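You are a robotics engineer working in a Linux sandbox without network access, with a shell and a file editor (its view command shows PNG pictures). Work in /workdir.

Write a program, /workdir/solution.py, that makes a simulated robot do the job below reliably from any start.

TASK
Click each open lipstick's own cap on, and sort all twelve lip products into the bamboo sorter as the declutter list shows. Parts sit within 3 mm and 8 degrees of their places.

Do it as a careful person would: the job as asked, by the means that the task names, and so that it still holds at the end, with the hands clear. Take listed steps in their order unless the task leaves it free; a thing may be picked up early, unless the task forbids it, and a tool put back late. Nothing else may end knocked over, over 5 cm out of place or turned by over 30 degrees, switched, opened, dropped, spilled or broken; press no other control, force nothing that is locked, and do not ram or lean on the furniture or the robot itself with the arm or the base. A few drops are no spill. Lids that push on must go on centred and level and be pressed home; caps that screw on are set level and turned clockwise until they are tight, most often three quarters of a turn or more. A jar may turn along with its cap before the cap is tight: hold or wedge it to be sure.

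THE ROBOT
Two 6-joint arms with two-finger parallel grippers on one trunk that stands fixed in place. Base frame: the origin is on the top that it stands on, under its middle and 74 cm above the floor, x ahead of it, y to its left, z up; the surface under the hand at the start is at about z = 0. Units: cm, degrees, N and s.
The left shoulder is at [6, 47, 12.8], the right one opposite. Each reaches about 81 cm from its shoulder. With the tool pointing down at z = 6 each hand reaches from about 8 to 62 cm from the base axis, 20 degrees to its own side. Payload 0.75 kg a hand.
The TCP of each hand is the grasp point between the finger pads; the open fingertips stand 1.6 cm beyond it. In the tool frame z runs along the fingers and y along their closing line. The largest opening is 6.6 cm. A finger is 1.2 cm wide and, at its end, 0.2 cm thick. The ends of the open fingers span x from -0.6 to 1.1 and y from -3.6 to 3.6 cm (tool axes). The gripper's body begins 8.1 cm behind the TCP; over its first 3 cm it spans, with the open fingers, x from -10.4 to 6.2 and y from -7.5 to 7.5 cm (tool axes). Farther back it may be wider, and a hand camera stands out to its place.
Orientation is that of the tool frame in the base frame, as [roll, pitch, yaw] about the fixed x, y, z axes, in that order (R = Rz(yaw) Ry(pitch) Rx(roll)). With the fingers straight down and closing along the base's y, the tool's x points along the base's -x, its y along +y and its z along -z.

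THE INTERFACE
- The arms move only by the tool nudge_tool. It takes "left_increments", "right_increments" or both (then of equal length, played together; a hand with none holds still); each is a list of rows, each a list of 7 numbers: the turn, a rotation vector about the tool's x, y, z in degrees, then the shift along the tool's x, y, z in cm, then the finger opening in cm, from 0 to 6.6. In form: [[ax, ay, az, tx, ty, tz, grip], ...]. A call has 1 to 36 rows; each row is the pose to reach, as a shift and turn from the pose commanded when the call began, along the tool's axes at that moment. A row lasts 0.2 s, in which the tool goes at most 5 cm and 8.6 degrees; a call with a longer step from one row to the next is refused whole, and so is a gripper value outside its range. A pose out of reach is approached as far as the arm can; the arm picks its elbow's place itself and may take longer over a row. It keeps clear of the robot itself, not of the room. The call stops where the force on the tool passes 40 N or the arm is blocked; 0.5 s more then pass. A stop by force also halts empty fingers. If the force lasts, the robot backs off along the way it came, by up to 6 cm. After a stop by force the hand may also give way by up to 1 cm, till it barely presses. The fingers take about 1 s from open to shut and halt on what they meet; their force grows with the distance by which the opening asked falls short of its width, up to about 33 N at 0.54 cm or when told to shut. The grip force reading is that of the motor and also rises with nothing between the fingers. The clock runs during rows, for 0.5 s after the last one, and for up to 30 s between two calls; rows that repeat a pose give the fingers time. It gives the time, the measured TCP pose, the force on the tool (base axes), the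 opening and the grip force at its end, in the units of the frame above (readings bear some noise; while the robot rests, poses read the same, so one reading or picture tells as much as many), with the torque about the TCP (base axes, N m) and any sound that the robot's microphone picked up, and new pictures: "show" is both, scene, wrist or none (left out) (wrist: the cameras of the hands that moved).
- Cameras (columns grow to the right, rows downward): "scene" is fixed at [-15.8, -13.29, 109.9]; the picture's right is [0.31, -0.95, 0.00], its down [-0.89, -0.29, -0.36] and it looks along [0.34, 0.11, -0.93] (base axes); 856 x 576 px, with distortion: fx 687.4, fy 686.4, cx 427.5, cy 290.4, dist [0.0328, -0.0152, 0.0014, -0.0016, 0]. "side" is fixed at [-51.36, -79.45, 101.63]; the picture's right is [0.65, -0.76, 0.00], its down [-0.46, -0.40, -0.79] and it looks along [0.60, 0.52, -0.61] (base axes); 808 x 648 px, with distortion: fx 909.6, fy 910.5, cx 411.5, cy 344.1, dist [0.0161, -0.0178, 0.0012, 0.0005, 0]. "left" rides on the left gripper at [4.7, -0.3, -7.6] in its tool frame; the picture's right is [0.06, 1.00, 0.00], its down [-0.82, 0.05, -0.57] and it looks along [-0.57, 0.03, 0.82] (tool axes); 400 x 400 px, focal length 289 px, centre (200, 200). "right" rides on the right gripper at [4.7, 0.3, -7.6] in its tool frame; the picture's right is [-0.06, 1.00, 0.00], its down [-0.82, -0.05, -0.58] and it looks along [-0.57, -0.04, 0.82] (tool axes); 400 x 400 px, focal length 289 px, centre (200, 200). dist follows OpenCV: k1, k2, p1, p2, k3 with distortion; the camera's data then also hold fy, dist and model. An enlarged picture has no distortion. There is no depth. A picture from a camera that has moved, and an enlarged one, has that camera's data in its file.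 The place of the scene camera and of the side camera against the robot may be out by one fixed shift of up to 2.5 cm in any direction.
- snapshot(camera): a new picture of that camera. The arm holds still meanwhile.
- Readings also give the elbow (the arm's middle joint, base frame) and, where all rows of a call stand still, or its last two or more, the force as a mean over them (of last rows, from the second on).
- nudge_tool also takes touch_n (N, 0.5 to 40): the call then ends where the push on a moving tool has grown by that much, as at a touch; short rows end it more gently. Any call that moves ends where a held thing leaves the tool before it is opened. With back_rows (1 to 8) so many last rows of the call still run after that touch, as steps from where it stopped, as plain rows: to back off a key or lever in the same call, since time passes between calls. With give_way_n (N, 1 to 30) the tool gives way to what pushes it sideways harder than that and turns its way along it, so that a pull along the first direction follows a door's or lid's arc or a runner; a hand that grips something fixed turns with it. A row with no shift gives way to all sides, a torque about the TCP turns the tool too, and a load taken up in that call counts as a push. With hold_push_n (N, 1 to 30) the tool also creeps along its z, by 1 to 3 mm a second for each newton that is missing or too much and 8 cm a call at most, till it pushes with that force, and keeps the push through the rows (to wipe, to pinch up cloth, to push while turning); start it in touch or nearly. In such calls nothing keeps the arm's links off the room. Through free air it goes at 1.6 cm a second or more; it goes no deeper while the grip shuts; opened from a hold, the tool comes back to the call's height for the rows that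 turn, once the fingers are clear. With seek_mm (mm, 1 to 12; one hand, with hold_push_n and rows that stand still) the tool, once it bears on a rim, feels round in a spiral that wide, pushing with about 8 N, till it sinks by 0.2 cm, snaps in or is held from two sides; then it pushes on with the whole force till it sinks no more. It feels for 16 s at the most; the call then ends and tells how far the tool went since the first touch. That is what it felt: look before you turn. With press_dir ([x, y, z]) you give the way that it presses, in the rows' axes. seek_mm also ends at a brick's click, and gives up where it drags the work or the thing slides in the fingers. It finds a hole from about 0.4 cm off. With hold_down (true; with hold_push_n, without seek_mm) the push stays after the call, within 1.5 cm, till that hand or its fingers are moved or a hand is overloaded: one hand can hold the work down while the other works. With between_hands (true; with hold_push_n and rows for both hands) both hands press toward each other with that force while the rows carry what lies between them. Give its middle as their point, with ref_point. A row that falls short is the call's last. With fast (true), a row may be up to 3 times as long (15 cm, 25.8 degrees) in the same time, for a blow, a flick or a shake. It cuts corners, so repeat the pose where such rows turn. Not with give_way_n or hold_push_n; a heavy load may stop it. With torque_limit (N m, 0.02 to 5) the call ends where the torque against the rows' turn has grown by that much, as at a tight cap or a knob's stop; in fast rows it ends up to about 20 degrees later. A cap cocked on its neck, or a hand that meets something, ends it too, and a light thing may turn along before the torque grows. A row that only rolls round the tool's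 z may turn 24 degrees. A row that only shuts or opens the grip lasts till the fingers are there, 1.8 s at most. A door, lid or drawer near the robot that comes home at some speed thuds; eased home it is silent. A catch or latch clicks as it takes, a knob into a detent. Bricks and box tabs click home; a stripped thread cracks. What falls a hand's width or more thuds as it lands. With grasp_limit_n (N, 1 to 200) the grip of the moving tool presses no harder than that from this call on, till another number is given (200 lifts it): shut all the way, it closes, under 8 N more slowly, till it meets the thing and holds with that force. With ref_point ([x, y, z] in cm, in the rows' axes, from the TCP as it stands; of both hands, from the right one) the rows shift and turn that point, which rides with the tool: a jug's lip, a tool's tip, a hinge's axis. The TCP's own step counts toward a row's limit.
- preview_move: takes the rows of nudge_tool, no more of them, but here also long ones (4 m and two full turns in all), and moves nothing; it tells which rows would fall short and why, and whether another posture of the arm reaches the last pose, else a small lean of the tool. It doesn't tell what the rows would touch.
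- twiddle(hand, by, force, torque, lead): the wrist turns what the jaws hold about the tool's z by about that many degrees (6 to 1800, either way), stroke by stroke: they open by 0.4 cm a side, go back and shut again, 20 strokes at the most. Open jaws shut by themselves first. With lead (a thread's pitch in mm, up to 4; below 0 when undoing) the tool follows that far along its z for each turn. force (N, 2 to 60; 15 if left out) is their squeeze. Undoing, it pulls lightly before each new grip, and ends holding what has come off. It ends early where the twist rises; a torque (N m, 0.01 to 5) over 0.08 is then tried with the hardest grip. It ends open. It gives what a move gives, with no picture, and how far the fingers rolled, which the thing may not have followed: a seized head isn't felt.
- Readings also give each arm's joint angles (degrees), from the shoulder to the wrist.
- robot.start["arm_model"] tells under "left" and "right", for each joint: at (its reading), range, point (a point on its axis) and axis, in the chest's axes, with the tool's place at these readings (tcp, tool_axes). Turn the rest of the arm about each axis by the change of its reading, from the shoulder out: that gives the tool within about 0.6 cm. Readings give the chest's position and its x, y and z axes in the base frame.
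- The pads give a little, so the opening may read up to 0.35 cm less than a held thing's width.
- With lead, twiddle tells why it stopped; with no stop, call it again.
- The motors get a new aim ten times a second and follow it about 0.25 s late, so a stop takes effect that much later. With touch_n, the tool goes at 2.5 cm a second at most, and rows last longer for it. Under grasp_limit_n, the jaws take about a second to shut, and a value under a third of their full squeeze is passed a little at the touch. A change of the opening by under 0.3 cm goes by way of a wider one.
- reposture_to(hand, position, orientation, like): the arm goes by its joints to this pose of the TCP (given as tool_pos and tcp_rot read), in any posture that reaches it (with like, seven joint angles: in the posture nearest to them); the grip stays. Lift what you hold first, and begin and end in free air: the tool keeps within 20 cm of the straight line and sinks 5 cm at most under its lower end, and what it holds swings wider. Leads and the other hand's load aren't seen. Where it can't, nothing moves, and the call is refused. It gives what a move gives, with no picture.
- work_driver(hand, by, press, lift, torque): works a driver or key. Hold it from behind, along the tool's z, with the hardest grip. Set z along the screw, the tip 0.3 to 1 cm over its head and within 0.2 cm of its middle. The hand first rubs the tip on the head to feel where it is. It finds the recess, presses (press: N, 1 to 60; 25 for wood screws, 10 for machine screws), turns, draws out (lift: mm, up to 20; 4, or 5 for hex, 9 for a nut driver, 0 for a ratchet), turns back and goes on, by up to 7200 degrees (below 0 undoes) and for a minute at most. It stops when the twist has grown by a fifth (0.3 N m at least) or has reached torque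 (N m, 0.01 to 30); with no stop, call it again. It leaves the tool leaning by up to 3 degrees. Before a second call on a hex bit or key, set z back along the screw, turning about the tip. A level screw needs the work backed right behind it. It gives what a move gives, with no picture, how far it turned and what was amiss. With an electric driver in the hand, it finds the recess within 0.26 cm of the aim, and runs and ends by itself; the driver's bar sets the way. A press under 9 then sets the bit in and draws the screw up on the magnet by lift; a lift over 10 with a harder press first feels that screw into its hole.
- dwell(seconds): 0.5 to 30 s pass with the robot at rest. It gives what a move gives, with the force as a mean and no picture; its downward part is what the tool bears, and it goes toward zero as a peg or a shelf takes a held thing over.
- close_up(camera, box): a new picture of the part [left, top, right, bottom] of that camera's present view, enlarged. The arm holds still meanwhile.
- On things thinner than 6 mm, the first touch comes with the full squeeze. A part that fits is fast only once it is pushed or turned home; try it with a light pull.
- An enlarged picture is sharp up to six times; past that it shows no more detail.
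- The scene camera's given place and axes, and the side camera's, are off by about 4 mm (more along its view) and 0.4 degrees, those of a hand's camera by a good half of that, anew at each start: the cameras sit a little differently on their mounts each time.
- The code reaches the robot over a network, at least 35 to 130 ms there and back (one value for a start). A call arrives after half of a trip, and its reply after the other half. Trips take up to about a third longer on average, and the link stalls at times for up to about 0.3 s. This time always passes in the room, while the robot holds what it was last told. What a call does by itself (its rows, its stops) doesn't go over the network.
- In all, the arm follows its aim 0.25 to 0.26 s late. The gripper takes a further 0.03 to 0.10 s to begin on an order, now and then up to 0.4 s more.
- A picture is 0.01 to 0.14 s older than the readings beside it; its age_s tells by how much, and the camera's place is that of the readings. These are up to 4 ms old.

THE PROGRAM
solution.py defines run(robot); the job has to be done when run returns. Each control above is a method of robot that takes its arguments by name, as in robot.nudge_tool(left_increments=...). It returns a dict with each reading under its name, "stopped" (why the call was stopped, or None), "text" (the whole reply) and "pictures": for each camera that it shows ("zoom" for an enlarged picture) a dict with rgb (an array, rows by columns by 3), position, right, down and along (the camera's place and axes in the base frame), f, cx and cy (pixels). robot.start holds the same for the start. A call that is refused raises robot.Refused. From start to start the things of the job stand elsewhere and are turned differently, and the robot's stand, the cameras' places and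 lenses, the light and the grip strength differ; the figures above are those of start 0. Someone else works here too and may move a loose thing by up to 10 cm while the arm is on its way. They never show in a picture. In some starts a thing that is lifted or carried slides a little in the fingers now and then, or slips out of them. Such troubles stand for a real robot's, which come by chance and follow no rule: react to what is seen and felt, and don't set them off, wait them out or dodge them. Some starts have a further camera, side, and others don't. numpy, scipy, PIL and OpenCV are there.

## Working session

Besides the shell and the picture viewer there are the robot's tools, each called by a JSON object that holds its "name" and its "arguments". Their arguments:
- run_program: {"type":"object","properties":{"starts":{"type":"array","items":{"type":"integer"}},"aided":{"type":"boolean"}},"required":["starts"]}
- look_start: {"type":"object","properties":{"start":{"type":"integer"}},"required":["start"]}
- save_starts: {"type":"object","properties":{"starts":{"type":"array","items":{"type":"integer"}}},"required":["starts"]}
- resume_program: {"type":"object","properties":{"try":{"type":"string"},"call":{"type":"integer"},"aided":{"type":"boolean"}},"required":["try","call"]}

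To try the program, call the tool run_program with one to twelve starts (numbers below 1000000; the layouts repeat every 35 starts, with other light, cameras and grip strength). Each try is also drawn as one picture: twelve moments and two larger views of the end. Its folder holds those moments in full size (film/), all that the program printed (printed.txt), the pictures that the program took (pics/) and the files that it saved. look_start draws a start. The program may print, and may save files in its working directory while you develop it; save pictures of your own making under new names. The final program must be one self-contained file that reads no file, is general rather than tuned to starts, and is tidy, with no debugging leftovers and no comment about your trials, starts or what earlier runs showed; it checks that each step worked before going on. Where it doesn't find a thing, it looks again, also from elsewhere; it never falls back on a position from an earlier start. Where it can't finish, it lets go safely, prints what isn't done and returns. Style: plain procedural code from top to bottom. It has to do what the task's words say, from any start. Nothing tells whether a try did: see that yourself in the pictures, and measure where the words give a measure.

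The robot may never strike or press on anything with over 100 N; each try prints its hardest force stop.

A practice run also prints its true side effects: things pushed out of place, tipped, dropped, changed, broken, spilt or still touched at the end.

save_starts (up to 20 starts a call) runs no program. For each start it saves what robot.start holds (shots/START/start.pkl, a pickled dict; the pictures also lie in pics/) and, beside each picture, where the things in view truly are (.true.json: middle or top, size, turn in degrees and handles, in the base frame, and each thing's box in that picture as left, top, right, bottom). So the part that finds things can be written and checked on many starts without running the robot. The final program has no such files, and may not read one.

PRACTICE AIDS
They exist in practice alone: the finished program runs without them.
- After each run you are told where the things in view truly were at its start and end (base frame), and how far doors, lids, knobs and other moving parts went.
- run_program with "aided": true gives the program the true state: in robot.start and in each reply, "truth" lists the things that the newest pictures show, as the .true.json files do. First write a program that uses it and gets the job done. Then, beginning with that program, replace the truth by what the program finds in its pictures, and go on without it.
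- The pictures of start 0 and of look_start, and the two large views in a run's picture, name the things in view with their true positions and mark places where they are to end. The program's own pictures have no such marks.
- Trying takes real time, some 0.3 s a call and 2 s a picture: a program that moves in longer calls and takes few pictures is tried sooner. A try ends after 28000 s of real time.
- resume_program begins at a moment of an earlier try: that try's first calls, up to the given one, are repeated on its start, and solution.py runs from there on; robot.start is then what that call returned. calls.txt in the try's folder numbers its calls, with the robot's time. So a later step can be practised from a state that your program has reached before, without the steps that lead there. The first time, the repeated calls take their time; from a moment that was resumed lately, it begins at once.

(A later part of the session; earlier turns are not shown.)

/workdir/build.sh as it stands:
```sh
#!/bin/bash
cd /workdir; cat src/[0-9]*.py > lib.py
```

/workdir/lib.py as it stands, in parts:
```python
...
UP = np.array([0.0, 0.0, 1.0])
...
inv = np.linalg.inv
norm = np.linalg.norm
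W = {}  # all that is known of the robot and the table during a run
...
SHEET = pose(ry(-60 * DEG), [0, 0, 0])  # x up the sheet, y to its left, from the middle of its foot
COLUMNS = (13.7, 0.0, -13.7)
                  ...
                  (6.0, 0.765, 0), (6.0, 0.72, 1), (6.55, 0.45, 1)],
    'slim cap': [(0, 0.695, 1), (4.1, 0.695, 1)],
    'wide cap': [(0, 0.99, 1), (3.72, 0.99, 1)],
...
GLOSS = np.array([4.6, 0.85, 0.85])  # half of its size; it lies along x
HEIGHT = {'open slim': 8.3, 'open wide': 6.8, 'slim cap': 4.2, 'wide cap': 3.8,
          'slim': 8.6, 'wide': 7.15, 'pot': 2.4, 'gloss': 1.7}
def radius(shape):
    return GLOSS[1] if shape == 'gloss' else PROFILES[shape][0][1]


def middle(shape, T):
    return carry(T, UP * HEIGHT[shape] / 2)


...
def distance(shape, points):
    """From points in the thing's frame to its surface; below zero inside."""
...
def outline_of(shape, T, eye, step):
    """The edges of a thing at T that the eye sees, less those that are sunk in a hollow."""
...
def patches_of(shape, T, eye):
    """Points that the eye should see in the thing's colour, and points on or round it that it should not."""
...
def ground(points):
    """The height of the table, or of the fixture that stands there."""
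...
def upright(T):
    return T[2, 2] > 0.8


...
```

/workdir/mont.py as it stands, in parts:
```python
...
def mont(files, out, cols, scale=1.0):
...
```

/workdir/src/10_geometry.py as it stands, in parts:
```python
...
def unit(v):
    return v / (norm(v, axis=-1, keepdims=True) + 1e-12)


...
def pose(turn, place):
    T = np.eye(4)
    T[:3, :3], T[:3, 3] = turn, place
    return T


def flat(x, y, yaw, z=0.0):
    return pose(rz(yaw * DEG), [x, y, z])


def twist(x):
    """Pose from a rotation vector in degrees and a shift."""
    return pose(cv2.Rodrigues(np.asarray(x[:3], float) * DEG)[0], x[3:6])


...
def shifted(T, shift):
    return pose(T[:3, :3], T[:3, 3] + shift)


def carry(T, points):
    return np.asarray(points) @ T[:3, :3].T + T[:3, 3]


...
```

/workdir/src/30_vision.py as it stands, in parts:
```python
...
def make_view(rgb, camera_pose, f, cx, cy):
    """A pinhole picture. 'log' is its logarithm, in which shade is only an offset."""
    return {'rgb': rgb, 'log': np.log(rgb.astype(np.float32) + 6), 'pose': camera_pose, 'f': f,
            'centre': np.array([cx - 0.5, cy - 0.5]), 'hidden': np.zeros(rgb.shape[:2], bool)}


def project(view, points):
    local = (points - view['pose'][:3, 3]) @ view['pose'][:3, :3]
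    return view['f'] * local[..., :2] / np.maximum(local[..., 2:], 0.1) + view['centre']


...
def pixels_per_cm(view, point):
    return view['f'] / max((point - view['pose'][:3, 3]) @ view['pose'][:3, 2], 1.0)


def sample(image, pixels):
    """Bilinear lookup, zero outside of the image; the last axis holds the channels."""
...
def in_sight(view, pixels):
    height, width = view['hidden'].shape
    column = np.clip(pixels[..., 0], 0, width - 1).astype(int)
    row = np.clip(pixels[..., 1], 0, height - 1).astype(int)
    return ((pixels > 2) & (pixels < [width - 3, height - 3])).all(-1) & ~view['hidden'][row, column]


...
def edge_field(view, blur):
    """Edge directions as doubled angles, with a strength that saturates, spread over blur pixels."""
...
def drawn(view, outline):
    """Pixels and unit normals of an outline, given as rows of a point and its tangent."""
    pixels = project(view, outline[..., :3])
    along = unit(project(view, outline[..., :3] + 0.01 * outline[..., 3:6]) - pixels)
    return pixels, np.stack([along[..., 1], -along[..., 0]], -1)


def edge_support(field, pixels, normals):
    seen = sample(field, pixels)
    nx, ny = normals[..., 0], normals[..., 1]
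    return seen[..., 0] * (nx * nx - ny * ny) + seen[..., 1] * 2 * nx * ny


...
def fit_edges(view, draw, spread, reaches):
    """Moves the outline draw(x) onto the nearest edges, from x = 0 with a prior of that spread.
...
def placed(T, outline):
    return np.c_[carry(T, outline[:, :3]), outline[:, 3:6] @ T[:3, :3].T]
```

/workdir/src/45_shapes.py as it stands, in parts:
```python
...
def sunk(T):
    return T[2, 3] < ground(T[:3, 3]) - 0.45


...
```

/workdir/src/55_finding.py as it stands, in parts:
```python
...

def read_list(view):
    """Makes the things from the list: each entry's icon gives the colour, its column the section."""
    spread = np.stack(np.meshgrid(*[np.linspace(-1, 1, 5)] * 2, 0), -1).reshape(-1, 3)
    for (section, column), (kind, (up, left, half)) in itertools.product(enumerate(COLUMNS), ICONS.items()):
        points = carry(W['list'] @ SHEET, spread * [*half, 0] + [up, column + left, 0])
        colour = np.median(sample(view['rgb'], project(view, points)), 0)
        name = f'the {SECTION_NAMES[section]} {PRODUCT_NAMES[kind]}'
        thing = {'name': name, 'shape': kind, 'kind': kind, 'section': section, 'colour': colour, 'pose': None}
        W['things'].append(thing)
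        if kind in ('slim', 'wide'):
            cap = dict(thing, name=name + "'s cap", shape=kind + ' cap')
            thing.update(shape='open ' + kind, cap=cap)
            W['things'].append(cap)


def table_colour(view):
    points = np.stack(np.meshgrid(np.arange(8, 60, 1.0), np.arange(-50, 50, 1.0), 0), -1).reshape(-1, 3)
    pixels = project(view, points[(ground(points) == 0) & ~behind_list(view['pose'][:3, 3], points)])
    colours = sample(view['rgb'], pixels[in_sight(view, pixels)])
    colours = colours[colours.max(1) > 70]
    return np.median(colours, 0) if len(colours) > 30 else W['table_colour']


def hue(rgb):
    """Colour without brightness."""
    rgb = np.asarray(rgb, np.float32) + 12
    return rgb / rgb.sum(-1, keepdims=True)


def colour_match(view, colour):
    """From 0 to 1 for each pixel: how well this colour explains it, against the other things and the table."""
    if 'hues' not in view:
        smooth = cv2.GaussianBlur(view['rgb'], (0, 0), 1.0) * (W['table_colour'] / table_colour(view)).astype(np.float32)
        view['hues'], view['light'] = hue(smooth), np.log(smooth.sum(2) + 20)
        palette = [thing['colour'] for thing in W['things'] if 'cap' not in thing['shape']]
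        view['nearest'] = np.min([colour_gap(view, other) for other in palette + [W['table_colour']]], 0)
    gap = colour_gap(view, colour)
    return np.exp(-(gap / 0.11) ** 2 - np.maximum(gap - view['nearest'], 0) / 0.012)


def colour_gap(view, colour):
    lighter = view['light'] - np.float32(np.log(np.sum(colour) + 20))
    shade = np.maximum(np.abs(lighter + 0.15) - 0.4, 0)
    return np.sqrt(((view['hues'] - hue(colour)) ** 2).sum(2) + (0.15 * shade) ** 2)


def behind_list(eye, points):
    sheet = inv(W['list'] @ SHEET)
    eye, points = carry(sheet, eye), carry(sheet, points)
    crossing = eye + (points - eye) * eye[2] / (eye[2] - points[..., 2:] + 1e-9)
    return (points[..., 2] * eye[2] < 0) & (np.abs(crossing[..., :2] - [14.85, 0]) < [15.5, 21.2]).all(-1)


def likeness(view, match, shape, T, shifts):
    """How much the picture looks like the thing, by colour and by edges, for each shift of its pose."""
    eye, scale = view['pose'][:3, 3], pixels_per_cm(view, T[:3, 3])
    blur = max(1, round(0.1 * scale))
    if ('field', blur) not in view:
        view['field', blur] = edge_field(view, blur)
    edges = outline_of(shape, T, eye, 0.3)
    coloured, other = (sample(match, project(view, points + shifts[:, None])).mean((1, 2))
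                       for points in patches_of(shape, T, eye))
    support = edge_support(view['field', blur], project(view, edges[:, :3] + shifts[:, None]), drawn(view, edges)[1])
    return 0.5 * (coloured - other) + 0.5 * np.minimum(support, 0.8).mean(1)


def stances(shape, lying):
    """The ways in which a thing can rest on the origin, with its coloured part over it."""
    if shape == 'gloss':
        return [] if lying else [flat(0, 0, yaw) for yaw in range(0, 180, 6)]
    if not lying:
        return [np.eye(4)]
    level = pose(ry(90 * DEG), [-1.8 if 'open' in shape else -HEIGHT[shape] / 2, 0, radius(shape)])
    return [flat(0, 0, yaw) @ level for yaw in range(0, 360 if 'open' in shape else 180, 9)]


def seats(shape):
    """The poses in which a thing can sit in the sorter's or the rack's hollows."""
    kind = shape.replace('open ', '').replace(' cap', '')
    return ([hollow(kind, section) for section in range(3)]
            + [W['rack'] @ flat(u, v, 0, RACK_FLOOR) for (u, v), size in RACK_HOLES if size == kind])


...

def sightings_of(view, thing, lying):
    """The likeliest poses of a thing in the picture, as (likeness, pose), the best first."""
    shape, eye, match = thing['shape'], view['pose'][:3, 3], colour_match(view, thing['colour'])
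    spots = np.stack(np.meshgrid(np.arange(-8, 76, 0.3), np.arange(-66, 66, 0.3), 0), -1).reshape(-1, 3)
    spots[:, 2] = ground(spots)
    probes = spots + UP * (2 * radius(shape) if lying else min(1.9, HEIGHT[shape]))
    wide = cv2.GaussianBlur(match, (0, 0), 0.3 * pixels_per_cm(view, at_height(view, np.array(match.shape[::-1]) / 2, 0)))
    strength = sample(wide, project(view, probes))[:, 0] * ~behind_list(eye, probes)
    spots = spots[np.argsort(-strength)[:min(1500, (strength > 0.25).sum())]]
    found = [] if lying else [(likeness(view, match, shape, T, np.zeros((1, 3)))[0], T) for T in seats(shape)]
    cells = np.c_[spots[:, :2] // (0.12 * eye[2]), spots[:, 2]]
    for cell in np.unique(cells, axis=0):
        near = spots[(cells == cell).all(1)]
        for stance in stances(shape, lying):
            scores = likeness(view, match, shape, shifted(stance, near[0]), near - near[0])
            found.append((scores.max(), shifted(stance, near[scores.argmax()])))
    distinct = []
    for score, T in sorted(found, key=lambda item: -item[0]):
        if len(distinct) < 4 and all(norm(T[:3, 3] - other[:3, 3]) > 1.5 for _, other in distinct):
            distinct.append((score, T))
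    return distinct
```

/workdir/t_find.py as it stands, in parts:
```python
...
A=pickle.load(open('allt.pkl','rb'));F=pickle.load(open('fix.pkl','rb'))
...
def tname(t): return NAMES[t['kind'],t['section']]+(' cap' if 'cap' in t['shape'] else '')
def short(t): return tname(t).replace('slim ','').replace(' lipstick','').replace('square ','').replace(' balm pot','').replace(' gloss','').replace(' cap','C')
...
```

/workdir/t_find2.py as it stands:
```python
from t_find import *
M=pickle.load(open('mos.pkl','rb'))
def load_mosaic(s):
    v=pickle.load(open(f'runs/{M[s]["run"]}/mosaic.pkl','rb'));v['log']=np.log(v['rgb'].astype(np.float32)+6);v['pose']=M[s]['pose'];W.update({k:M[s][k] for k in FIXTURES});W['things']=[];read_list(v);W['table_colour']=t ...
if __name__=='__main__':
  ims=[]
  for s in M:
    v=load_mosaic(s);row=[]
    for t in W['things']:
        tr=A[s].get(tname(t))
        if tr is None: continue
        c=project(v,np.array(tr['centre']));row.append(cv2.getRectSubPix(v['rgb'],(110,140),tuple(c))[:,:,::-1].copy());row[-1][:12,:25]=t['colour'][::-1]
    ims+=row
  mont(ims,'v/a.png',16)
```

View /workdir/v/a.png

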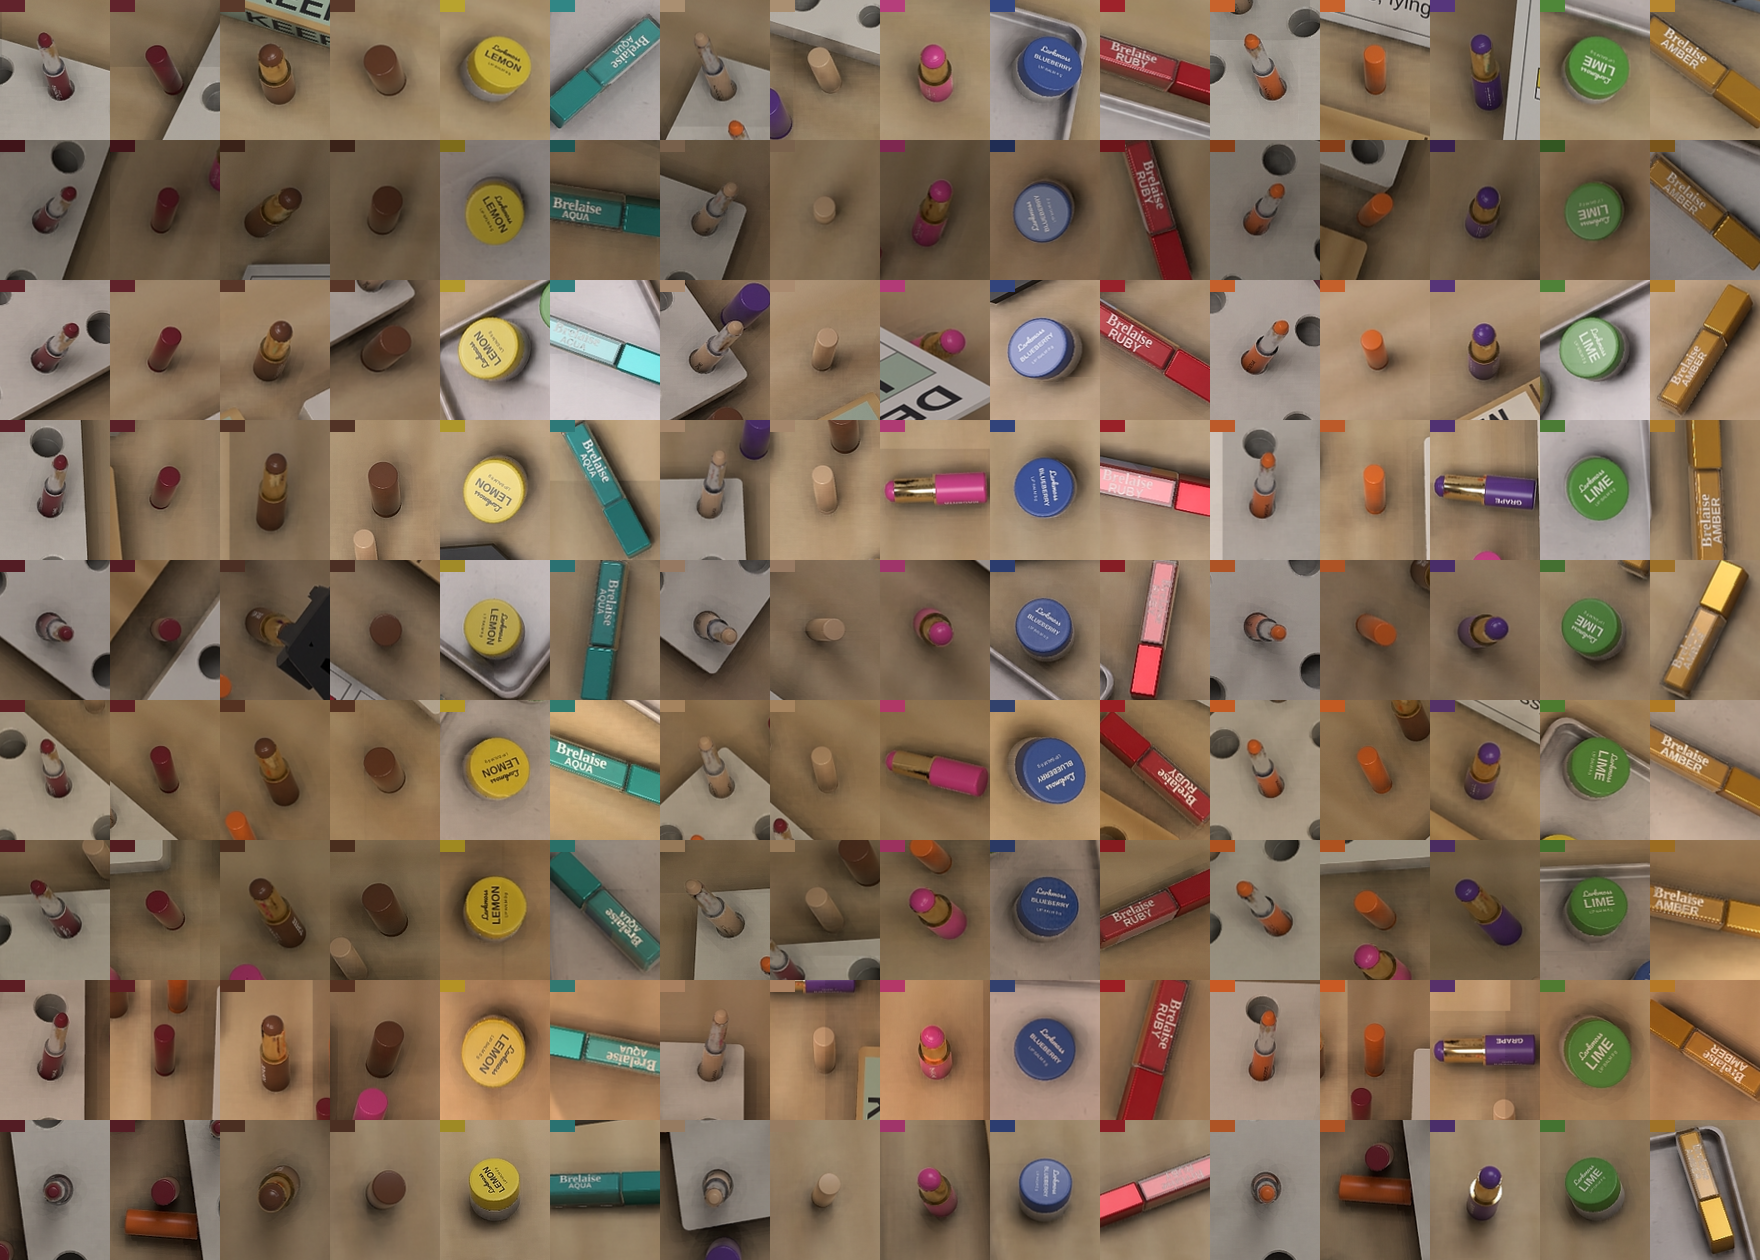

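```bash
cd /workdir && python3 - <<'E'
p='/workdir/src/55_finding.py';s=open(p).read()
a=s.index('def table_colour');b=s.index('def behind_list')
s=s[:a]+'''def table_colour(view):
    points = np.stack(np.meshgrid(np.arange(8, 60, 1.0), np.arange(-50, 50, 1.0), 0), -1).reshape(-1, 3)
    pixels = project(view, points[(ground(points) == 0) & ~behind_list(view['pose'][:3, 3], points)])
    colours = sample(view['rgb'], pixels[in_sight(view, pixels)])
    colours = colours[colours.max(1) > 60]
    return np.median(colours, 0) if len(colours) > 30 else W['table_colour']


def hue(rgb):
    """A colour without its brightness, as a complex number that is zero for the list's white paper."""
    rgb = np.asarray(rgb, np.float32) * (150 / W['paper']).astype(np.float32) + 10
    return (rgb @ np.exp(2j * np.pi * np.arange(3) / 3).astype(np.complex64)) / rgb.sum(-1)


def hue_gap(hues, colour):
    """How far hues are from a colour. Glare, which only makes it paler, counts for less."""
    relative = hues * np.conj(hue(colour)) / abs(hue(colour))
    paler = abs(hue(colour)) - relative.real
    return np.hypot(relative.imag, np.where(paler > 0, 0.45, 0.6) * paler)


def colour_match(view, thing):
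    """From 0 to 1 for each pixel: how much better the thing's colour explains it than the alternatives do."""
    if 'hues' not in view:
        gain = W['table_colour'] / table_colour(view)
        small = cv2.resize(view['rgb'], None, fx=1.5 / view['scale'], fy=1.5 / view['scale'], interpolation=cv2.INTER_AREA)
        backdrop = cv2.resize(cv2.medianBlur(small, 11), view['rgb'].shape[1::-1])
        view['hues'] = hue(cv2.GaussianBlur(view['rgb'], (0, 0), 1.0) * gain)
        view['plain'] = np.min([hue_gap(view['hues'], W['table_colour']), abs(view['hues'] - hue(backdrop * gain)),
                                abs(view['hues'])], 0)
    rivals = [hue_gap(view['hues'], other['colour']) for other in W['things']
              if other['kind'] == thing['kind'] and other['section'] != thing['section'] and 'cap' not in other['shape']]
    gap = hue_gap(view['hues'], thing['colour'])
    lead = np.min(rivals + [view['plain']], 0) - gap
    return (np.exp(-(gap / 0.2) ** 2) * (0.5 + 0.5 * np.tanh(lead / 0.025))).astype(np.float32)


'''+s[b:]
a=s.index('def likeness');b=s.index('def stances')
s=s[:a]+'''def likeness(view, match, shape, T, shifts):
    """How much the picture looks like the thing, by colour and by edges, for each shift of its pose."""
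    eye = view['pose'][:3, 3]
    if 'field' not in view:
        view['field'] = edge_field(view, max(1, 0.09 * view['scale']))
    edges = outline_of(shape, T, eye, 0.3)
    coloured, other = (sample(match, project(view, points + shifts[:, None])).mean((1, 2))
                       for points in patches_of(shape, T, eye))
    support = edge_support(view['field'], project(view, edges[:, :3] + shifts[:, None]), drawn(view, edges)[1])
    return np.c_[coloured, other, np.minimum(support, 0.8).mean(1)] @ [0.5, -0.35, 0.7]


'''+s[b:]
a=s.index('def sightings_of')
s=s[:a]+'''def sightings_of(view, thing, lying):
    """The likeliest poses of a thing in the picture, as (likeness, pose), the best first."""
    shape, eye, match = thing['shape'], view['pose'][:3, 3], colour_match(view, thing)
    spots = np.stack(np.meshgrid(np.arange(-8, 76, 0.25), np.arange(-66, 66, 0.25), 0), -1).reshape(-1, 3)
    spots[:, 2] = ground(spots)
    probes = spots + UP * (2 * radius(shape) if lying else HEIGHT[shape] - 0.1)
    layers = np.dstack([cv2.GaussianBlur(match, (0, 0), 0.25 * view['scale']),
                        cv2.GaussianBlur(norm(edge_field(view, 1), axis=2), (0, 0), 0.6 * view['scale'])])
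    colour, edges = sample(layers, project(view, probes)).T
    strength = colour * np.minimum(edges, 0.2) * 5 * ~behind_list(eye, probes)
    turns = stances(shape, lying)
    spots = spots[np.argsort(-strength)[:min(6000 if len(turns) == 1 else 1200, (strength > 0.2).sum())]]
    found = []
    cells = np.c_[spots[:, :2] // (0.12 * eye[2]), spots[:, 2]]
    for cell in np.unique(cells, axis=0):
        near = spots[(cells == cell).all(1)]
        for stance in turns:
            scores = likeness(view, match, shape, shifted(stance, near[0]), near - near[0])
            found += [(scores[i], shifted(stance, near[i])) for i in np.argsort(-scores)[:20]]
    distinct = []
    for _, T in sorted(found, key=lambda item: -item[0]):
        if len(distinct) < 5 and all(norm(T[:3, 3] - other[:3, 3]) > 1.5 for other in distinct):
            distinct.append(T)
    poses = [fit_thing(view, shape, T, 0.25)[0] for T in distinct] + ([] if lying else seats(shape))
    return sorted([(likeness(view, match, shape, T, np.zeros((1, 3)))[0], T) for T in poses], key=lambda item: -item[0])


def fit_thing(view, shape, T, reach, tilt=0.01, rise=0.001):
    """Fits a thing's pose to the picture's edges. Also gives the share of its outline that lies on them."""
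    centre, scale = middle(shape, T), pixels_per_cm(view, T[:3, 3])
    outline = outline_of(shape, T, view['pose'][:3, 3], max(0.08, 3 / scale))
    yaw = 0.01 if shape != 'gloss' and upright(T) else 4

    def moved(x):
        return shifted(twist(x), centre) @ pose(np.eye(3), -centre)

    x, share, count, _ = fit_edges(view, lambda x: drawn(view, placed(moved(x), outline)),
                                   [tilt, tilt, yaw, reach, reach, rise], np.geomspace(max(reach * scale, 3), max(2, 0.035 * scale), 5))
    return moved(x) @ T, share * min(1, count / (0.4 * len(outline)))
'''
s=s.replace("""    spread = np.stack(""","""    W['paper'] = np.median(sample(view['rgb'], project(view, carry(W['list'] @ SHEET, [
        [up, column + 5.8, 0] for up in range(5, 22) for column in COLUMNS]))), 0)
    spread = np.stack(""")
open(p,'w').write(s)
p='/workdir/src/30_vision.py';s=open(p).read()
s=s.replace("""'hidden': np.zeros(rgb.shape[:2], bool)}""","""'hidden': np.zeros(rgb.shape[:2], bool),
            'scale': f * max(-camera_pose[2, 2], 0.3) / camera_pose[2, 3]}  # about so many pixels per cm on the table""")
open(p,'w').write(s)
p='/workdir/t_find2.py';s=open(p).read()
s=s.replace("W.update(","v['scale']=v['f']*-v['pose'][2,2]/v['pose'][2,3];W.update(")
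s=s[:s.index("if __name__")]+'''if __name__=='__main__':
  for s in map(int,sys.argv[1:]):
    v=load_mosaic(s);t0=time.time();out=[]
    for t in W['things']:
        tr=A[s].get(tname(t));f=sightings_of(v,t,bool(tr and tr['tilt']>45 and t['kind']!='gloss'))
        out.append(short(t)+':'+','.join(f'{sc*100:.0f}'+('' if tr is None else '*' if norm(middle(t['shape'],T)-tr['centre'])<.5 else '') for sc,T in f[:3])+('?' if tr is None else ''))
    print(s,f'{time.time()-t0:.0f}s',' '.join(out),flush=True)
'''
open(p,'w').write(s)
E
./build.sh; export OMP_NUM_THREADS=1 OPENBLAS_NUM_THREADS=1; python3 t_find2.py 0 4 7 11 15 > v/o1.txt & python3 t_find2.py 24 27 33 34 > v/o2.txt; wait; cat v/o1.txt v/o2.txt
```

```text
0 70s wine:73*,62,60 wineC:83*,56,55 toffee:80*,55,39 toffeeC:84*,66,62 lemon:103*,47,35 aqua:89*,67,59 sand:47*,40,39 sandC:57*,46,36 magenta:87*,39,26 magentaC:96,63,30? blueberry:97*,48,34 ruby:78*,53,37 tangerine:86*,69,36 tangerineC:95*,61,58 grape:86*,33,24 grapeC:90,51,33? lime:99*,34,34 amber:79*,58,49
4 61s wine:63*,61,59 wineC:80*,58,55 toffee:80*,51,49 toffeeC:85*,64,62 lemon:103*,54,50 aqua:77*,43,43 sand:49*,49,47 sandC:51*,47,46 magenta:88*,48,34 magentaC:97,44,42? blueberry:79*,54,50 ruby:79*,62,53 tangerine:78*,68,46 tangerineC:90*,46,45 grape:76*,58,35 grapeC:92,50,41? lime:95*,54,50 amber:76*,57,44
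7 84s wine:57*,53,41 wineC:79*,56,55 toffee:77*,48,44 toffeeC:88*,62,60 lemon:53,51,45 aqua:61,55,42 sand:48*,43,42 sandC:48,47,45* magenta:50*,32,32 magentaC:83,54,36? blueberry:80*,45,42 ruby:77*,64,54 tangerine:82*,69,37 tangerineC:86*,58,51 grape:68*,30,27 grapeC:83,40,38? lime:45,42,40 amber:81*,55,45
11 65s wine:72*,61,41 wineC:79*,60,53 toffee:86*,51,37 toffeeC:90*,78,61 lemon:52,50,50 aqua:85*,68,65 sand:54*,47,44 sandC:54*,43,42 magenta:78*,59,56 magentaC:92,38,37? blueberry:102*,52,50 ruby:49,46,40 tangerine:82*,67,40 tangerineC:97*,59,45 grape:74*,66,58 grapeC:93,37,34? lime:98*,52,50 amber:72*,56,45
15 72s wine:61,61,56* wineC:84*,68,59 toffee:72,61,58 toffeeC:100*,75,67 lemon:95*,59,45 aqua:81*,61,43 sand:54,53,52* sandC:60,57,56 magenta:81*,54,38 magentaC:95,70,46? blueberry:98*,46,45 ruby:60,48,43 tangerine:58*,56,52 tangerineC:94*,63,61 grape:75*,47,41 grapeC:87,55,50? lime:96*,45,44 amber:48,42,42
24 74s wine:74*,63,43 wineC:82*,53,48 toffee:85*,55,45 toffeeC:88*,79,64 lemon:101*,43,42 aqua:82*,68,61 sand:47*,45,41 sandC:49*,36,35 magenta:91*,57,46 magentaC:94,45,37? blueberry:100*,43,42 ruby:76*,55,48 tangerine:87*,71,42 tangerineC:99*,60,52 grape:76*,37,27 grapeC:88,47,44? lime:96*,43,42 amber:71*,53,48
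27 51s wine:67*,59,55 wineC:77*,55,51 toffee:75*,46,45 toffeeC:86*,69,60 lemon:102*,39,37 aqua:78*,56,39 sand:46*,43,41 sandC:51*,40,38 magenta:90*,42,42 magentaC:98,63,33? blueberry:98*,39,37 ruby:73*,53,38 tangerine:78*,69,39 tangerineC:93*,54,40 grape:88*,52,20 grapeC:90,48,36? lime:96*,39,37 amber:69*,50,38
33 63s wine:73*,65,61 wineC:80*,61,58 toffee:75*,48,36 toffeeC:91*,69,64 lemon:60*,51,43 aqua:84*,67,46 sand:46*,41,40 sandC:47,41,38 magenta:78*,43,30 magentaC:97,57,34? blueberry:102*,51,43 ruby:78*,58,39 tangerine:82*,70,44 tangerineC:98*,63,58 grape:72*,56,41 grapeC:83,34,33? lime:96*,51,43 amber:78*,58,46
34 68s wine:69,68*,66 wineC:83*,63,59 toffee:78*,58,51 toffeeC:86*,80,64 lemon:98*,52,51 aqua:86*,62,49 sand:65,65*,50 sandC:56,51,51 magenta:76,76*,43 magentaC:99,56,45? blueberry:90*,39,37 ruby:55,43,39 tangerine:71*,63,47 tangerineC:90*,80*,42 grape:68,64*,33 grapeC:98,48,45? lime:97*,39,37 amber:61,55,47
```

```bash
cd /workdir && python3 - <<'E'
p='/workdir/src/55_finding.py';s=open(p).read()
a=s.index('def hue(rgb)');b=s.index('def behind_list')
s=s[:a]+'''def tone(rgb):
    """Hue, as a complex number that is zero for the list's paper, and brightness."""
    rgb = np.asarray(rgb, np.float32) * (150 / W['paper']).astype(np.float32) + 10
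    total = rgb.sum(-1)
    return rgb @ np.exp(2j * np.pi * np.arange(3) / 3).astype(np.complex64) / total, total


def colour_gap(hues, light, colour):
    """How far pixels are from a colour, which glare may make both brighter and paler."""
    hue, own_light = tone(colour)
    relative = hues * np.conj(hue) / abs(hue)
    palest = abs(hue) * np.clip(0.85 * own_light / light, 0.3, 1)
    return np.hypot(relative.imag, 0.55 * (relative.real - np.clip(relative.real, palest, abs(hue))))


def prepare_search(view):
    """Adds the layers in which things are searched for: tones, the gap to plain backgrounds, and edges."""
    gain, shrink = W['table_colour'] / table_colour(view), 1.5 / view['scale']
    small = cv2.resize(view['rgb'], None, fx=shrink, fy=shrink, interpolation=cv2.INTER_AREA)
    backdrop = cv2.resize(cv2.medianBlur(small, 11), view['rgb'].shape[1::-1])
    hues, light = tone(cv2.GaussianBlur(view['rgb'], (0, 0), 1.0) * gain.astype(np.float32))
    plain = np.min([abs(hues - hue) for hue in (0, tone(W['table_colour'])[0], tone(backdrop * gain)[0])], 0)
    view['tones'] = np.dstack([hues.real, hues.imag, light, plain]).astype(np.float32)
    view['field'] = edge_field(view, max(1, 0.09 * view['scale']))
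    view['busy'] = cv2.GaussianBlur(norm(view['field'], axis=2), (0, 0), 0.6 * view['scale'])


def colour_match(view, thing, points):
    """From 0 to 1: how much better the thing's colour explains these points than the alternatives do."""
    real, imaginary, light, plain = np.moveaxis(sample(view['tones'], project(view, points)), -1, 0)
    gaps = {other['section']: colour_gap(real + 1j * imaginary, light + 1, other['colour'])
            for other in W['things'] if other['kind'] == thing['kind'] and 'cap' not in other['shape']}
    gap = gaps.pop(thing['section'])
    lead = np.min([plain, *gaps.values()], 0) - gap
    return np.exp(-(gap / 0.15) ** 2) * (0.5 + 0.5 * np.tanh(lead / 0.025))


'''+s[b:]
a=s.index('def likeness');b=s.index('def stances')
s=s[:a]+'''def likeness(view, thing, T, shifts=np.zeros((1, 3))):
    """From 0 to 1: how much the picture looks like the thing, by colour and edges, for each shift of its pose."""
    eye = view['pose'][:3, 3]
    edges = outline_of(thing['shape'], T, eye, 0.3)
    coloured, other = (colour_match(view, thing, points + shifts[:, None]).mean(1)
                       for points in patches_of(thing['shape'], T, eye))
    support = edge_support(view['field'], project(view, edges[:, :3] + shifts[:, None]), drawn(view, edges)[1])
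    return np.sqrt(coloured) * (1 - 0.6 * other) * np.minimum(support / 0.8, 1).mean(1)


'''+s[b:]
a=s.index('def sightings_of');b=s.index('def fit_thing')
s=s[:a]+'''def sightings_of(view, thing, lying):
    """The likeliest poses of a thing in the picture, each as (likeness, pose)."""
    shape, eye, turns = thing['shape'], view['pose'][:3, 3], stances(thing['shape'], lying)
    spots = np.stack(np.meshgrid(np.arange(-8, 76, 0.25), np.arange(-66, 66, 0.25), 0), -1).reshape(-1, 3)
    spots[:, 2] = ground(spots)
    probes = spots + UP * (2 * radius(shape) if lying else HEIGHT[shape] - 0.2)
    busy = sample(view['busy'], project(view, probes))[:, 0] * ~behind_list(eye, probes)
    spots, probes, busy = (array[busy > 0.03] for array in (spots, probes, busy))
    strength = colour_match(view, thing, probes) * np.minimum(busy / 0.2, 1)
    spots = spots[np.argsort(-strength)[:min(5000 if len(turns) == 1 else 1000, (strength > 0.25).sum())]]
    found, cells = [], np.c_[spots[:, :2] // (0.15 * eye[2]), spots[:, 2]]
    for cell in np.unique(cells, axis=0):
        near = spots[(cells == cell).all(1)]
        for stance in turns:
            scores = likeness(view, thing, shifted(stance, near[0]), near - near[0])
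            found += [(scores[i], shifted(stance, near[i])) for i in np.argsort(-scores)[:20]]
    distinct = []
    for _, T in sorted(found, key=lambda item: -item[0]):
        if len(distinct) < 5 and all(norm(T[:3, 3] - other[:3, 3]) > 1.5 for other in distinct):
            distinct.append(T)
    poses = [fit_thing(view, shape, T, 0.25)[0] for T in distinct]
    if not lying:
        poses = [T for T in poses if all(norm(T[:2, 3] - seat[:2, 3]) > 1.2 for seat in seats(shape))] + seats(shape)
    return [(likeness(view, thing, T)[0], T) for T in poses]


def spine(shape, T):
    """Points along a thing's length."""
    if shape == 'gloss':
        return carry(T, np.outer(np.linspace(-3.8, 3.8, 9), [1, 0, 0]) + UP * GLOSS[2])
    return carry(T, np.outer(np.linspace(0.5, HEIGHT[shape] - 0.5, 9), UP))


def claimed(view, thing, T):
    """Whether the thing, at T, would be in the place of another one or in its part of the picture."""
    points = spine(thing['shape'], T)
    for other in W['things']:
        if other is not thing and other['pose'] is not None:
            local, eye = carry(inv(other['pose']), points), carry(inv(other['pose']), view['pose'][:3, 3])
            gaps = distance(other['shape'], local[:, None] + unit(eye - local)[:, None] * np.arange(-9, 9.1, 0.5)[:, None])
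            if gaps[:, 18].min() < 0.5 * radius(thing['shape']) or (gaps.min(1) < 0).mean() > 0.6:
                return True
    return False


def find_things(view, things):
    """Gives poses to those of the things that the picture shows, the clearest first."""
    prepare_search(view)
    options = [(score, T, thing) for thing in things for score, T in sightings_of(view, thing, False)]
    assign(view, options, CLEAR)
    options += [(score, T, thing) for thing in things if thing['pose'] is None and thing['shape'] not in ('gloss', 'pot')
                for score, T in sightings_of(view, thing, True)]
    assign(view, options, FAINT)


def assign(view, options, least):
    for score, T, thing in sorted(options, key=lambda option: -option[0]):
        refuted = any(norm(T[:3, 3] - place) < 1 for place in thing['refuted'])
        if score > least and thing['pose'] is None and not refuted and not claimed(view, thing, T):
            thing.update(pose=T, score=score)


'''+s[b:]
s=s.replace("'pose': None}","'pose': None, 'refuted': []}").replace("shape=kind + ' cap')","shape=kind + ' cap', refuted=[])")
s=s.replace("def read_list","CLEAR, FAINT = 0.55, 0.15  # likeness\n\n\ndef read_list")
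open(p,'w').write(s)
p='/workdir/t_find2.py';s=open(p).read()
s=s[:s.index("if __name__")]+'''if __name__=='__main__':
  for s in map(int,sys.argv[1:]):
    v=load_mosaic(s);t0=time.time();out=[];find_things(v,W['things'])
    for t in W['things']:
        tr=A[s].get(tname(t))
        if t['pose'] is None: out.append(short(t)+':NONE');continue
        out.append(short(t)[:3]+'C'*('cap' in t['shape'])+f':{t["score"]*100:.0f}'+('' if tr is None or norm(middle(t['shape'],t['pose'])-tr['centre'])<.5 else f'WRONG{middle(t["shape"],t["pose"])}')+('' if upright(t['pose']) else 'L'))
    print(s,f'{time.time()-t0:.0f}s',' '.join(out),flush=True)
'''
open(p,'w').write(s)
E
./build.sh; export OMP_NUM_THREADS=1 OPENBLAS_NUM_THREADS=1; python3 t_find2.py 0 4 7 11 15 > v/o1.txt & python3 t_find2.py 24 27 33 34 > v/o2.txt; wait; cat v/o1.txt v/o2.txt
```

```text
Traceback (most recent call last):
  File "/workdir/t_find2.py", line 7, in <module>
    v=load_mosaic(s);t0=time.time();out=[];find_things(v,W['things'])
                                           ~~~~~~~~~~~^^^^^^^^^^^^^^^
  File "/workdir/lib.py", line 915, in find_things
    for score, T in sightings_of(view, thing, True)]
                    ~~~~~~~~~~~~^^^^^^^^^^^^^^^^^^^
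  File "/workdir/lib.py", line 878, in sightings_of
    scores = likeness(view, thing, shifted(stance, near[0]), near - near[0])
  File "/workdir/lib.py", line 836, in likeness
    coloured, other = (colour_match(view, thing, points + shifts[:, None]).mean(1)
    ^^^^^^^^^^^^^^^
  File "/workdir/lib.py", line 836, in <genexpr>
    coloured, other = (colour_match(view, thing, points + shifts[:, None]).mean(1)
                       ~~~~~~~~~~~~^^^^^^^^^^^^^^^^^^^^^^^^^^^^^^^^^^^^^^^
  File "/workdir/lib.py", line 817, in colour_match
    real, imaginary, light, plain = np.moveaxis(sample(view['tones'], project(view, points)), -1, 0)
                                                ~~~~~~^^^^^^^^^^^^^^^^^^^^^^^^^^^^^^^^^^^^^^
  File "/workdir/lib.py", line 284, in sample
    return values.reshape(padded.size // 2, -1)[:count].reshape(*pixels.shape[:-1], -1)
           ~~~~~~~~~~~~~~~~~~~~~~~~~~~~~~~~~~~~~~~~~~~~~~~~~~~~^^^^^^^^^^^^^^^^^^^^^^^^
ValueError: cannot reshape array of size 0 into shape (6,0,newaxis)
Traceback (most recent call last):
  File "/workdir/t_find2.py", line 7, in <module>
    v=load_mosaic(s);t0=time.time();out=[];find_things(v,W['things'])
                                           ~~~~~~~~~~~^^^^^^^^^^^^^^^
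  File "/workdir/lib.py", line 915, in find_things
    for score, T in sightings_of(view, thing, True)]
                    ~~~~~~~~~~~~^^^^^^^^^^^^^^^^^^^
  File "/workdir/lib.py", line 878, in sightings_of
    scores = likeness(view, thing, shifted(stance, near[0]), near - near[0])
  File "/workdir/lib.py", line 836, in likeness
    coloured, other = (colour_match(view, thing, points + shifts[:, None]).mean(1)
    ^^^^^^^^^^^^^^^
  File "/workdir/lib.py", line 836, in <genexpr>
    coloured, other = (colour_match(view, thing, points + shifts[:, None]).mean(1)
                       ~~~~~~~~~~~~^^^^^^^^^^^^^^^^^^^^^^^^^^^^^^^^^^^^^^^
  File "/workdir/lib.py", line 817, in colour_match
    real, imaginary, light, plain = np.moveaxis(sample(view['tones'], project(view, points)), -1, 0)
                                                ~~~~~~^^^^^^^^^^^^^^^^^^^^^^^^^^^^^^^^^^^^^^
  File "/workdir/lib.py", line 284, in sample
    return values.reshape(padded.size // 2, -1)[:count].reshape(*pixels.shape[:-1], -1)
           ~~~~~~~~~~~~~~~~~~~~~~~~~~~~~~~~~~~~~~~~~~~~~~~~~~~~^^^^^^^^^^^^^^^^^^^^^^^^
ValueError: cannot reshape array of size 0 into shape (29,0,newaxis)
```

```bash
cd /workdir && python3 - <<'E'
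import re
def sub(p,a,b):
    s=open(p).read();assert a in s,(p,a);open(p,'w').write(s.replace(a,b))
sub('src/30_vision.py',"return values.reshape(padded.size // 2, -1)[:count].reshape(*pixels.shape[:-1], -1)","values = values.reshape(padded.size // 2, -1)\n    return values[:count].reshape(*pixels.shape[:-1], values.shape[1])")
sub('src/55_finding.py',"points + shifts[:, None]).mean(1)","points + shifts[:, None]).sum(1) / max(1, len(points))")
sub('src/45_shapes.py',"return T[2, 3] < ground(T[:3, 3]) - 0.45","return upright(T) and T[2, 3] < ground(T[:3, 3]) - 0.45")
E
cat > ed.py <<'E'
def sub(p,a,b):
    p='/workdir/'+p;s=open(p).read();assert a in s,(p,a);open(p,'w').write(s.replace(a,b))
def between(p,a,b,new):
    p='/workdir/'+p;s=open(p).read();i=s.index(a);j=len(s) if b is None else s.index(b,i+1);open(p,'w').write(s[:i]+new+s[j:])
E
./build.sh; wc -l src/*; export OMP_NUM_THREADS=1 OPENBLAS_NUM_THREADS=1; python3 t_find2.py 0 4 7 11 15 > v/o1.txt & python3 t_find2.py 24 27 33 34 > v/o2.txt; wait; cat v/o1.txt v/o2.txt
```

```text
  135 src/10_geometry.py
  105 src/20_motion.py
  148 src/30_vision.py
  115 src/40_fixtures.py
  111 src/45_shapes.py
  140 src/50_calibration.py
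  184 src/55_finding.py
  938 total
0 100s win:57 winC:69 tof:62 tofC:67 lem:95 aqu:81 san:32 sanC:44 mag:75 magC:84 blu:88 rub:69 tan:68 tanC:81 gra:70 graC:78 lim:92 amb:68
4 91s win:56 winC:69 tof:63 tofC:74 lem:97 aqu:64 san:37 sanC:37WRONG[ 40.   -62.27   0.7 ]L mag:74 magC:86 blu:95 rub:73 tan:61 tanC:74 gra:63 graC:84 lim:96 amb:67
7 115s win:44 winC:66 tof:58 tofC:75 lem:84 aqu:79 san:34 sanC:37WRONG[ 39.96 -11.59   3.1 ] mag:33 magC:67 blu:92 rub:70 tan:61 tanC:70 gra:55 graC:67 lim:83 amb:70
11 90s win:62 winC:68 tof:65 tofC:73 lem:84 aqu:75 san:39 sanC:42 mag:52L magC:82 blu:98 rub:68 tan:65 tanC:86 gra:49L graC:81 lim:94 amb:60
15 98s win:43 winC:72 tof:40WRONG[35.18 13.54  6.4 ] tofC:84 lem:94 aqu:69 san:38 sanC:51WRONG[34.95  1.2   3.1 ] mag:68 magC:86 blu:96 rub:71 tan:42 tanC:81 gra:63 graC:77 lim:90 amb:68
24 94s win:65 winC:70 tof:64 tofC:71 lem:93 aqu:68WRONG[ 22.05 -42.81   0.85] san:32 sanC:24WRONG[5.23 2.27 2.1 ] mag:75L magC:84 blu:93 rub:66 tan:71 tanC:88 gra:61 graC:76 lim:90 amb:63
27 110s win:54 winC:66 tof:56 tofC:68 lem:93 aqu:65 san:31 sanC:38 mag:76 magC:88 blu:91 rub:63 tan:60 tanC:79 gra:74 graC:81 lim:88 amb:56
33 80s win:60 winC:68 tof:56 tofC:73 lem:86 aqu:75 san:33 sanC:33WRONG[ 22.6  -59.22   2.1 ] mag:65 magC:86 blu:98 rub:69 tan:63 tanC:85 gra:47L graC:72 lim:91 amb:66
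34 99s win:58 winC:71 tof:61 tofC:71 lem:89 aqu:76 san:55 sanC:33WRONG[39.95 14.04  3.1 ] mag:62 magC:92 blu:89 rub:68 tan:56 tanC:74L gra:49 graC:90 lim:89 amb:50WRONG[ 29.56 -40.31   1.25]
```

```bash
cd /workdir && cat > t_find3.py <<'E'
from t_find2 import *
ims=[]
for s in M:
    v=load_mosaic(s);prepare_search(v);t=[t for t in W['things'] if short(t)=='sandC'][0];tr=A[s][tname(t)]
    T=flat(*tr['centre'][:2],0);T=fit_thing(v,'slim cap',T,.25)[0]
    a,b=patches_of('slim cap',T,v['pose'][:3,3]);e=outline_of('slim cap',T,v['pose'][:3,3],.3)
    ta,tb=[np.median(sample(v['tones'],project(v,p)),0) for p in (a,b)];h,l=tone(t['colour'])
    print(s,'in',ta*[100,100,1,100],'out',tb*[100,100,1,100],'icon',np.array([h.real*100,h.imag*100,l]),'table',np.array([100*tone(W['table_colour'])[0]]),'%.2f %.2f'%(colour_match(v,t,a).mean(),colour_match(v,t,b).mean()),'edge %.2f'%edge_support(v['field'],*drawn(v,e)).mean(),likeness(v,t,T))
    c=project(v,middle('slim cap',T));im=cv2.resize(cv2.getRectSubPix(v['rgb'],(80,80),tuple(c)),None,fx=2.6,fy=2.6,interpolation=cv2.INTER_CUBIC);ims.append(im[:,:,::-1])
mont(ims,'v/a.png',9)
E
python3 t_find3.py
```

```text
0 in [  9.75   5.64 349.99   2.05] out [  7.31   5.06 232.7    0.79] icon [  7.85   4.88 395.33] table [7.64+5.77j] 0.67 0.55 edge 0.65 [0.44]
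4 in [  8.91   5.45 423.44   0.62] out [  7.68   5.38 363.39   0.95] icon [  8.84   4.71 389.69] table [8.69+5.76j] 0.50 0.43 edge 0.59 [0.38]
7 in [ 10.66   6.18 329.2    2.95] out [  7.43   5.31 360.52   0.37] icon [  7.81   4.76 397.46] table [6.93+5.15j] 0.70 0.47 edge 0.44 [0.33]
11 in [  9.79   5.56 386.55   2.26] out [  8.01   5.31 369.12   0.48] icon [  8.2    4.56 392.25] table [7.09+4.94j] 0.71 0.49 edge 0.57 [0.42]
15 in [  9.36   5.17 362.04   1.41] out [  8.     5.24 301.27   0.48] icon [  8.53   4.6  395.23] table [7.67+5.28j] 0.67 0.42 edge 0.57 [0.44]
24 in [ 10.18   5.91 307.11   1.58] out [  8.6    5.66 286.48   0.52] icon [  8.23   5.01 392.14] table [8.04+5.69j] 0.57 0.48 edge 0.56 [0.38]
27 in [  9.44   5.63 288.34   1.29] out [  8.26   5.76 239.5    0.64] icon [  8.84   5.44 395.57] table [8.24+5.94j] 0.65 0.50 edge 0.53 [0.38]
33 in [ 10.72   6.39 353.36   1.5 ] out [  8.43   5.63 309.03   0.63] icon [  8.59   4.9  388.17] table [9.23+6.29j] 0.55 0.47 edge 0.52 [0.34]
34 in [  8.51   4.78 395.44   2.31] out [  6.67   4.62 376.49   0.79] icon [  8.32   4.77 394.35] table [7.38+5.13j] 0.76 0.49 edge 0.32 [0.24]
```

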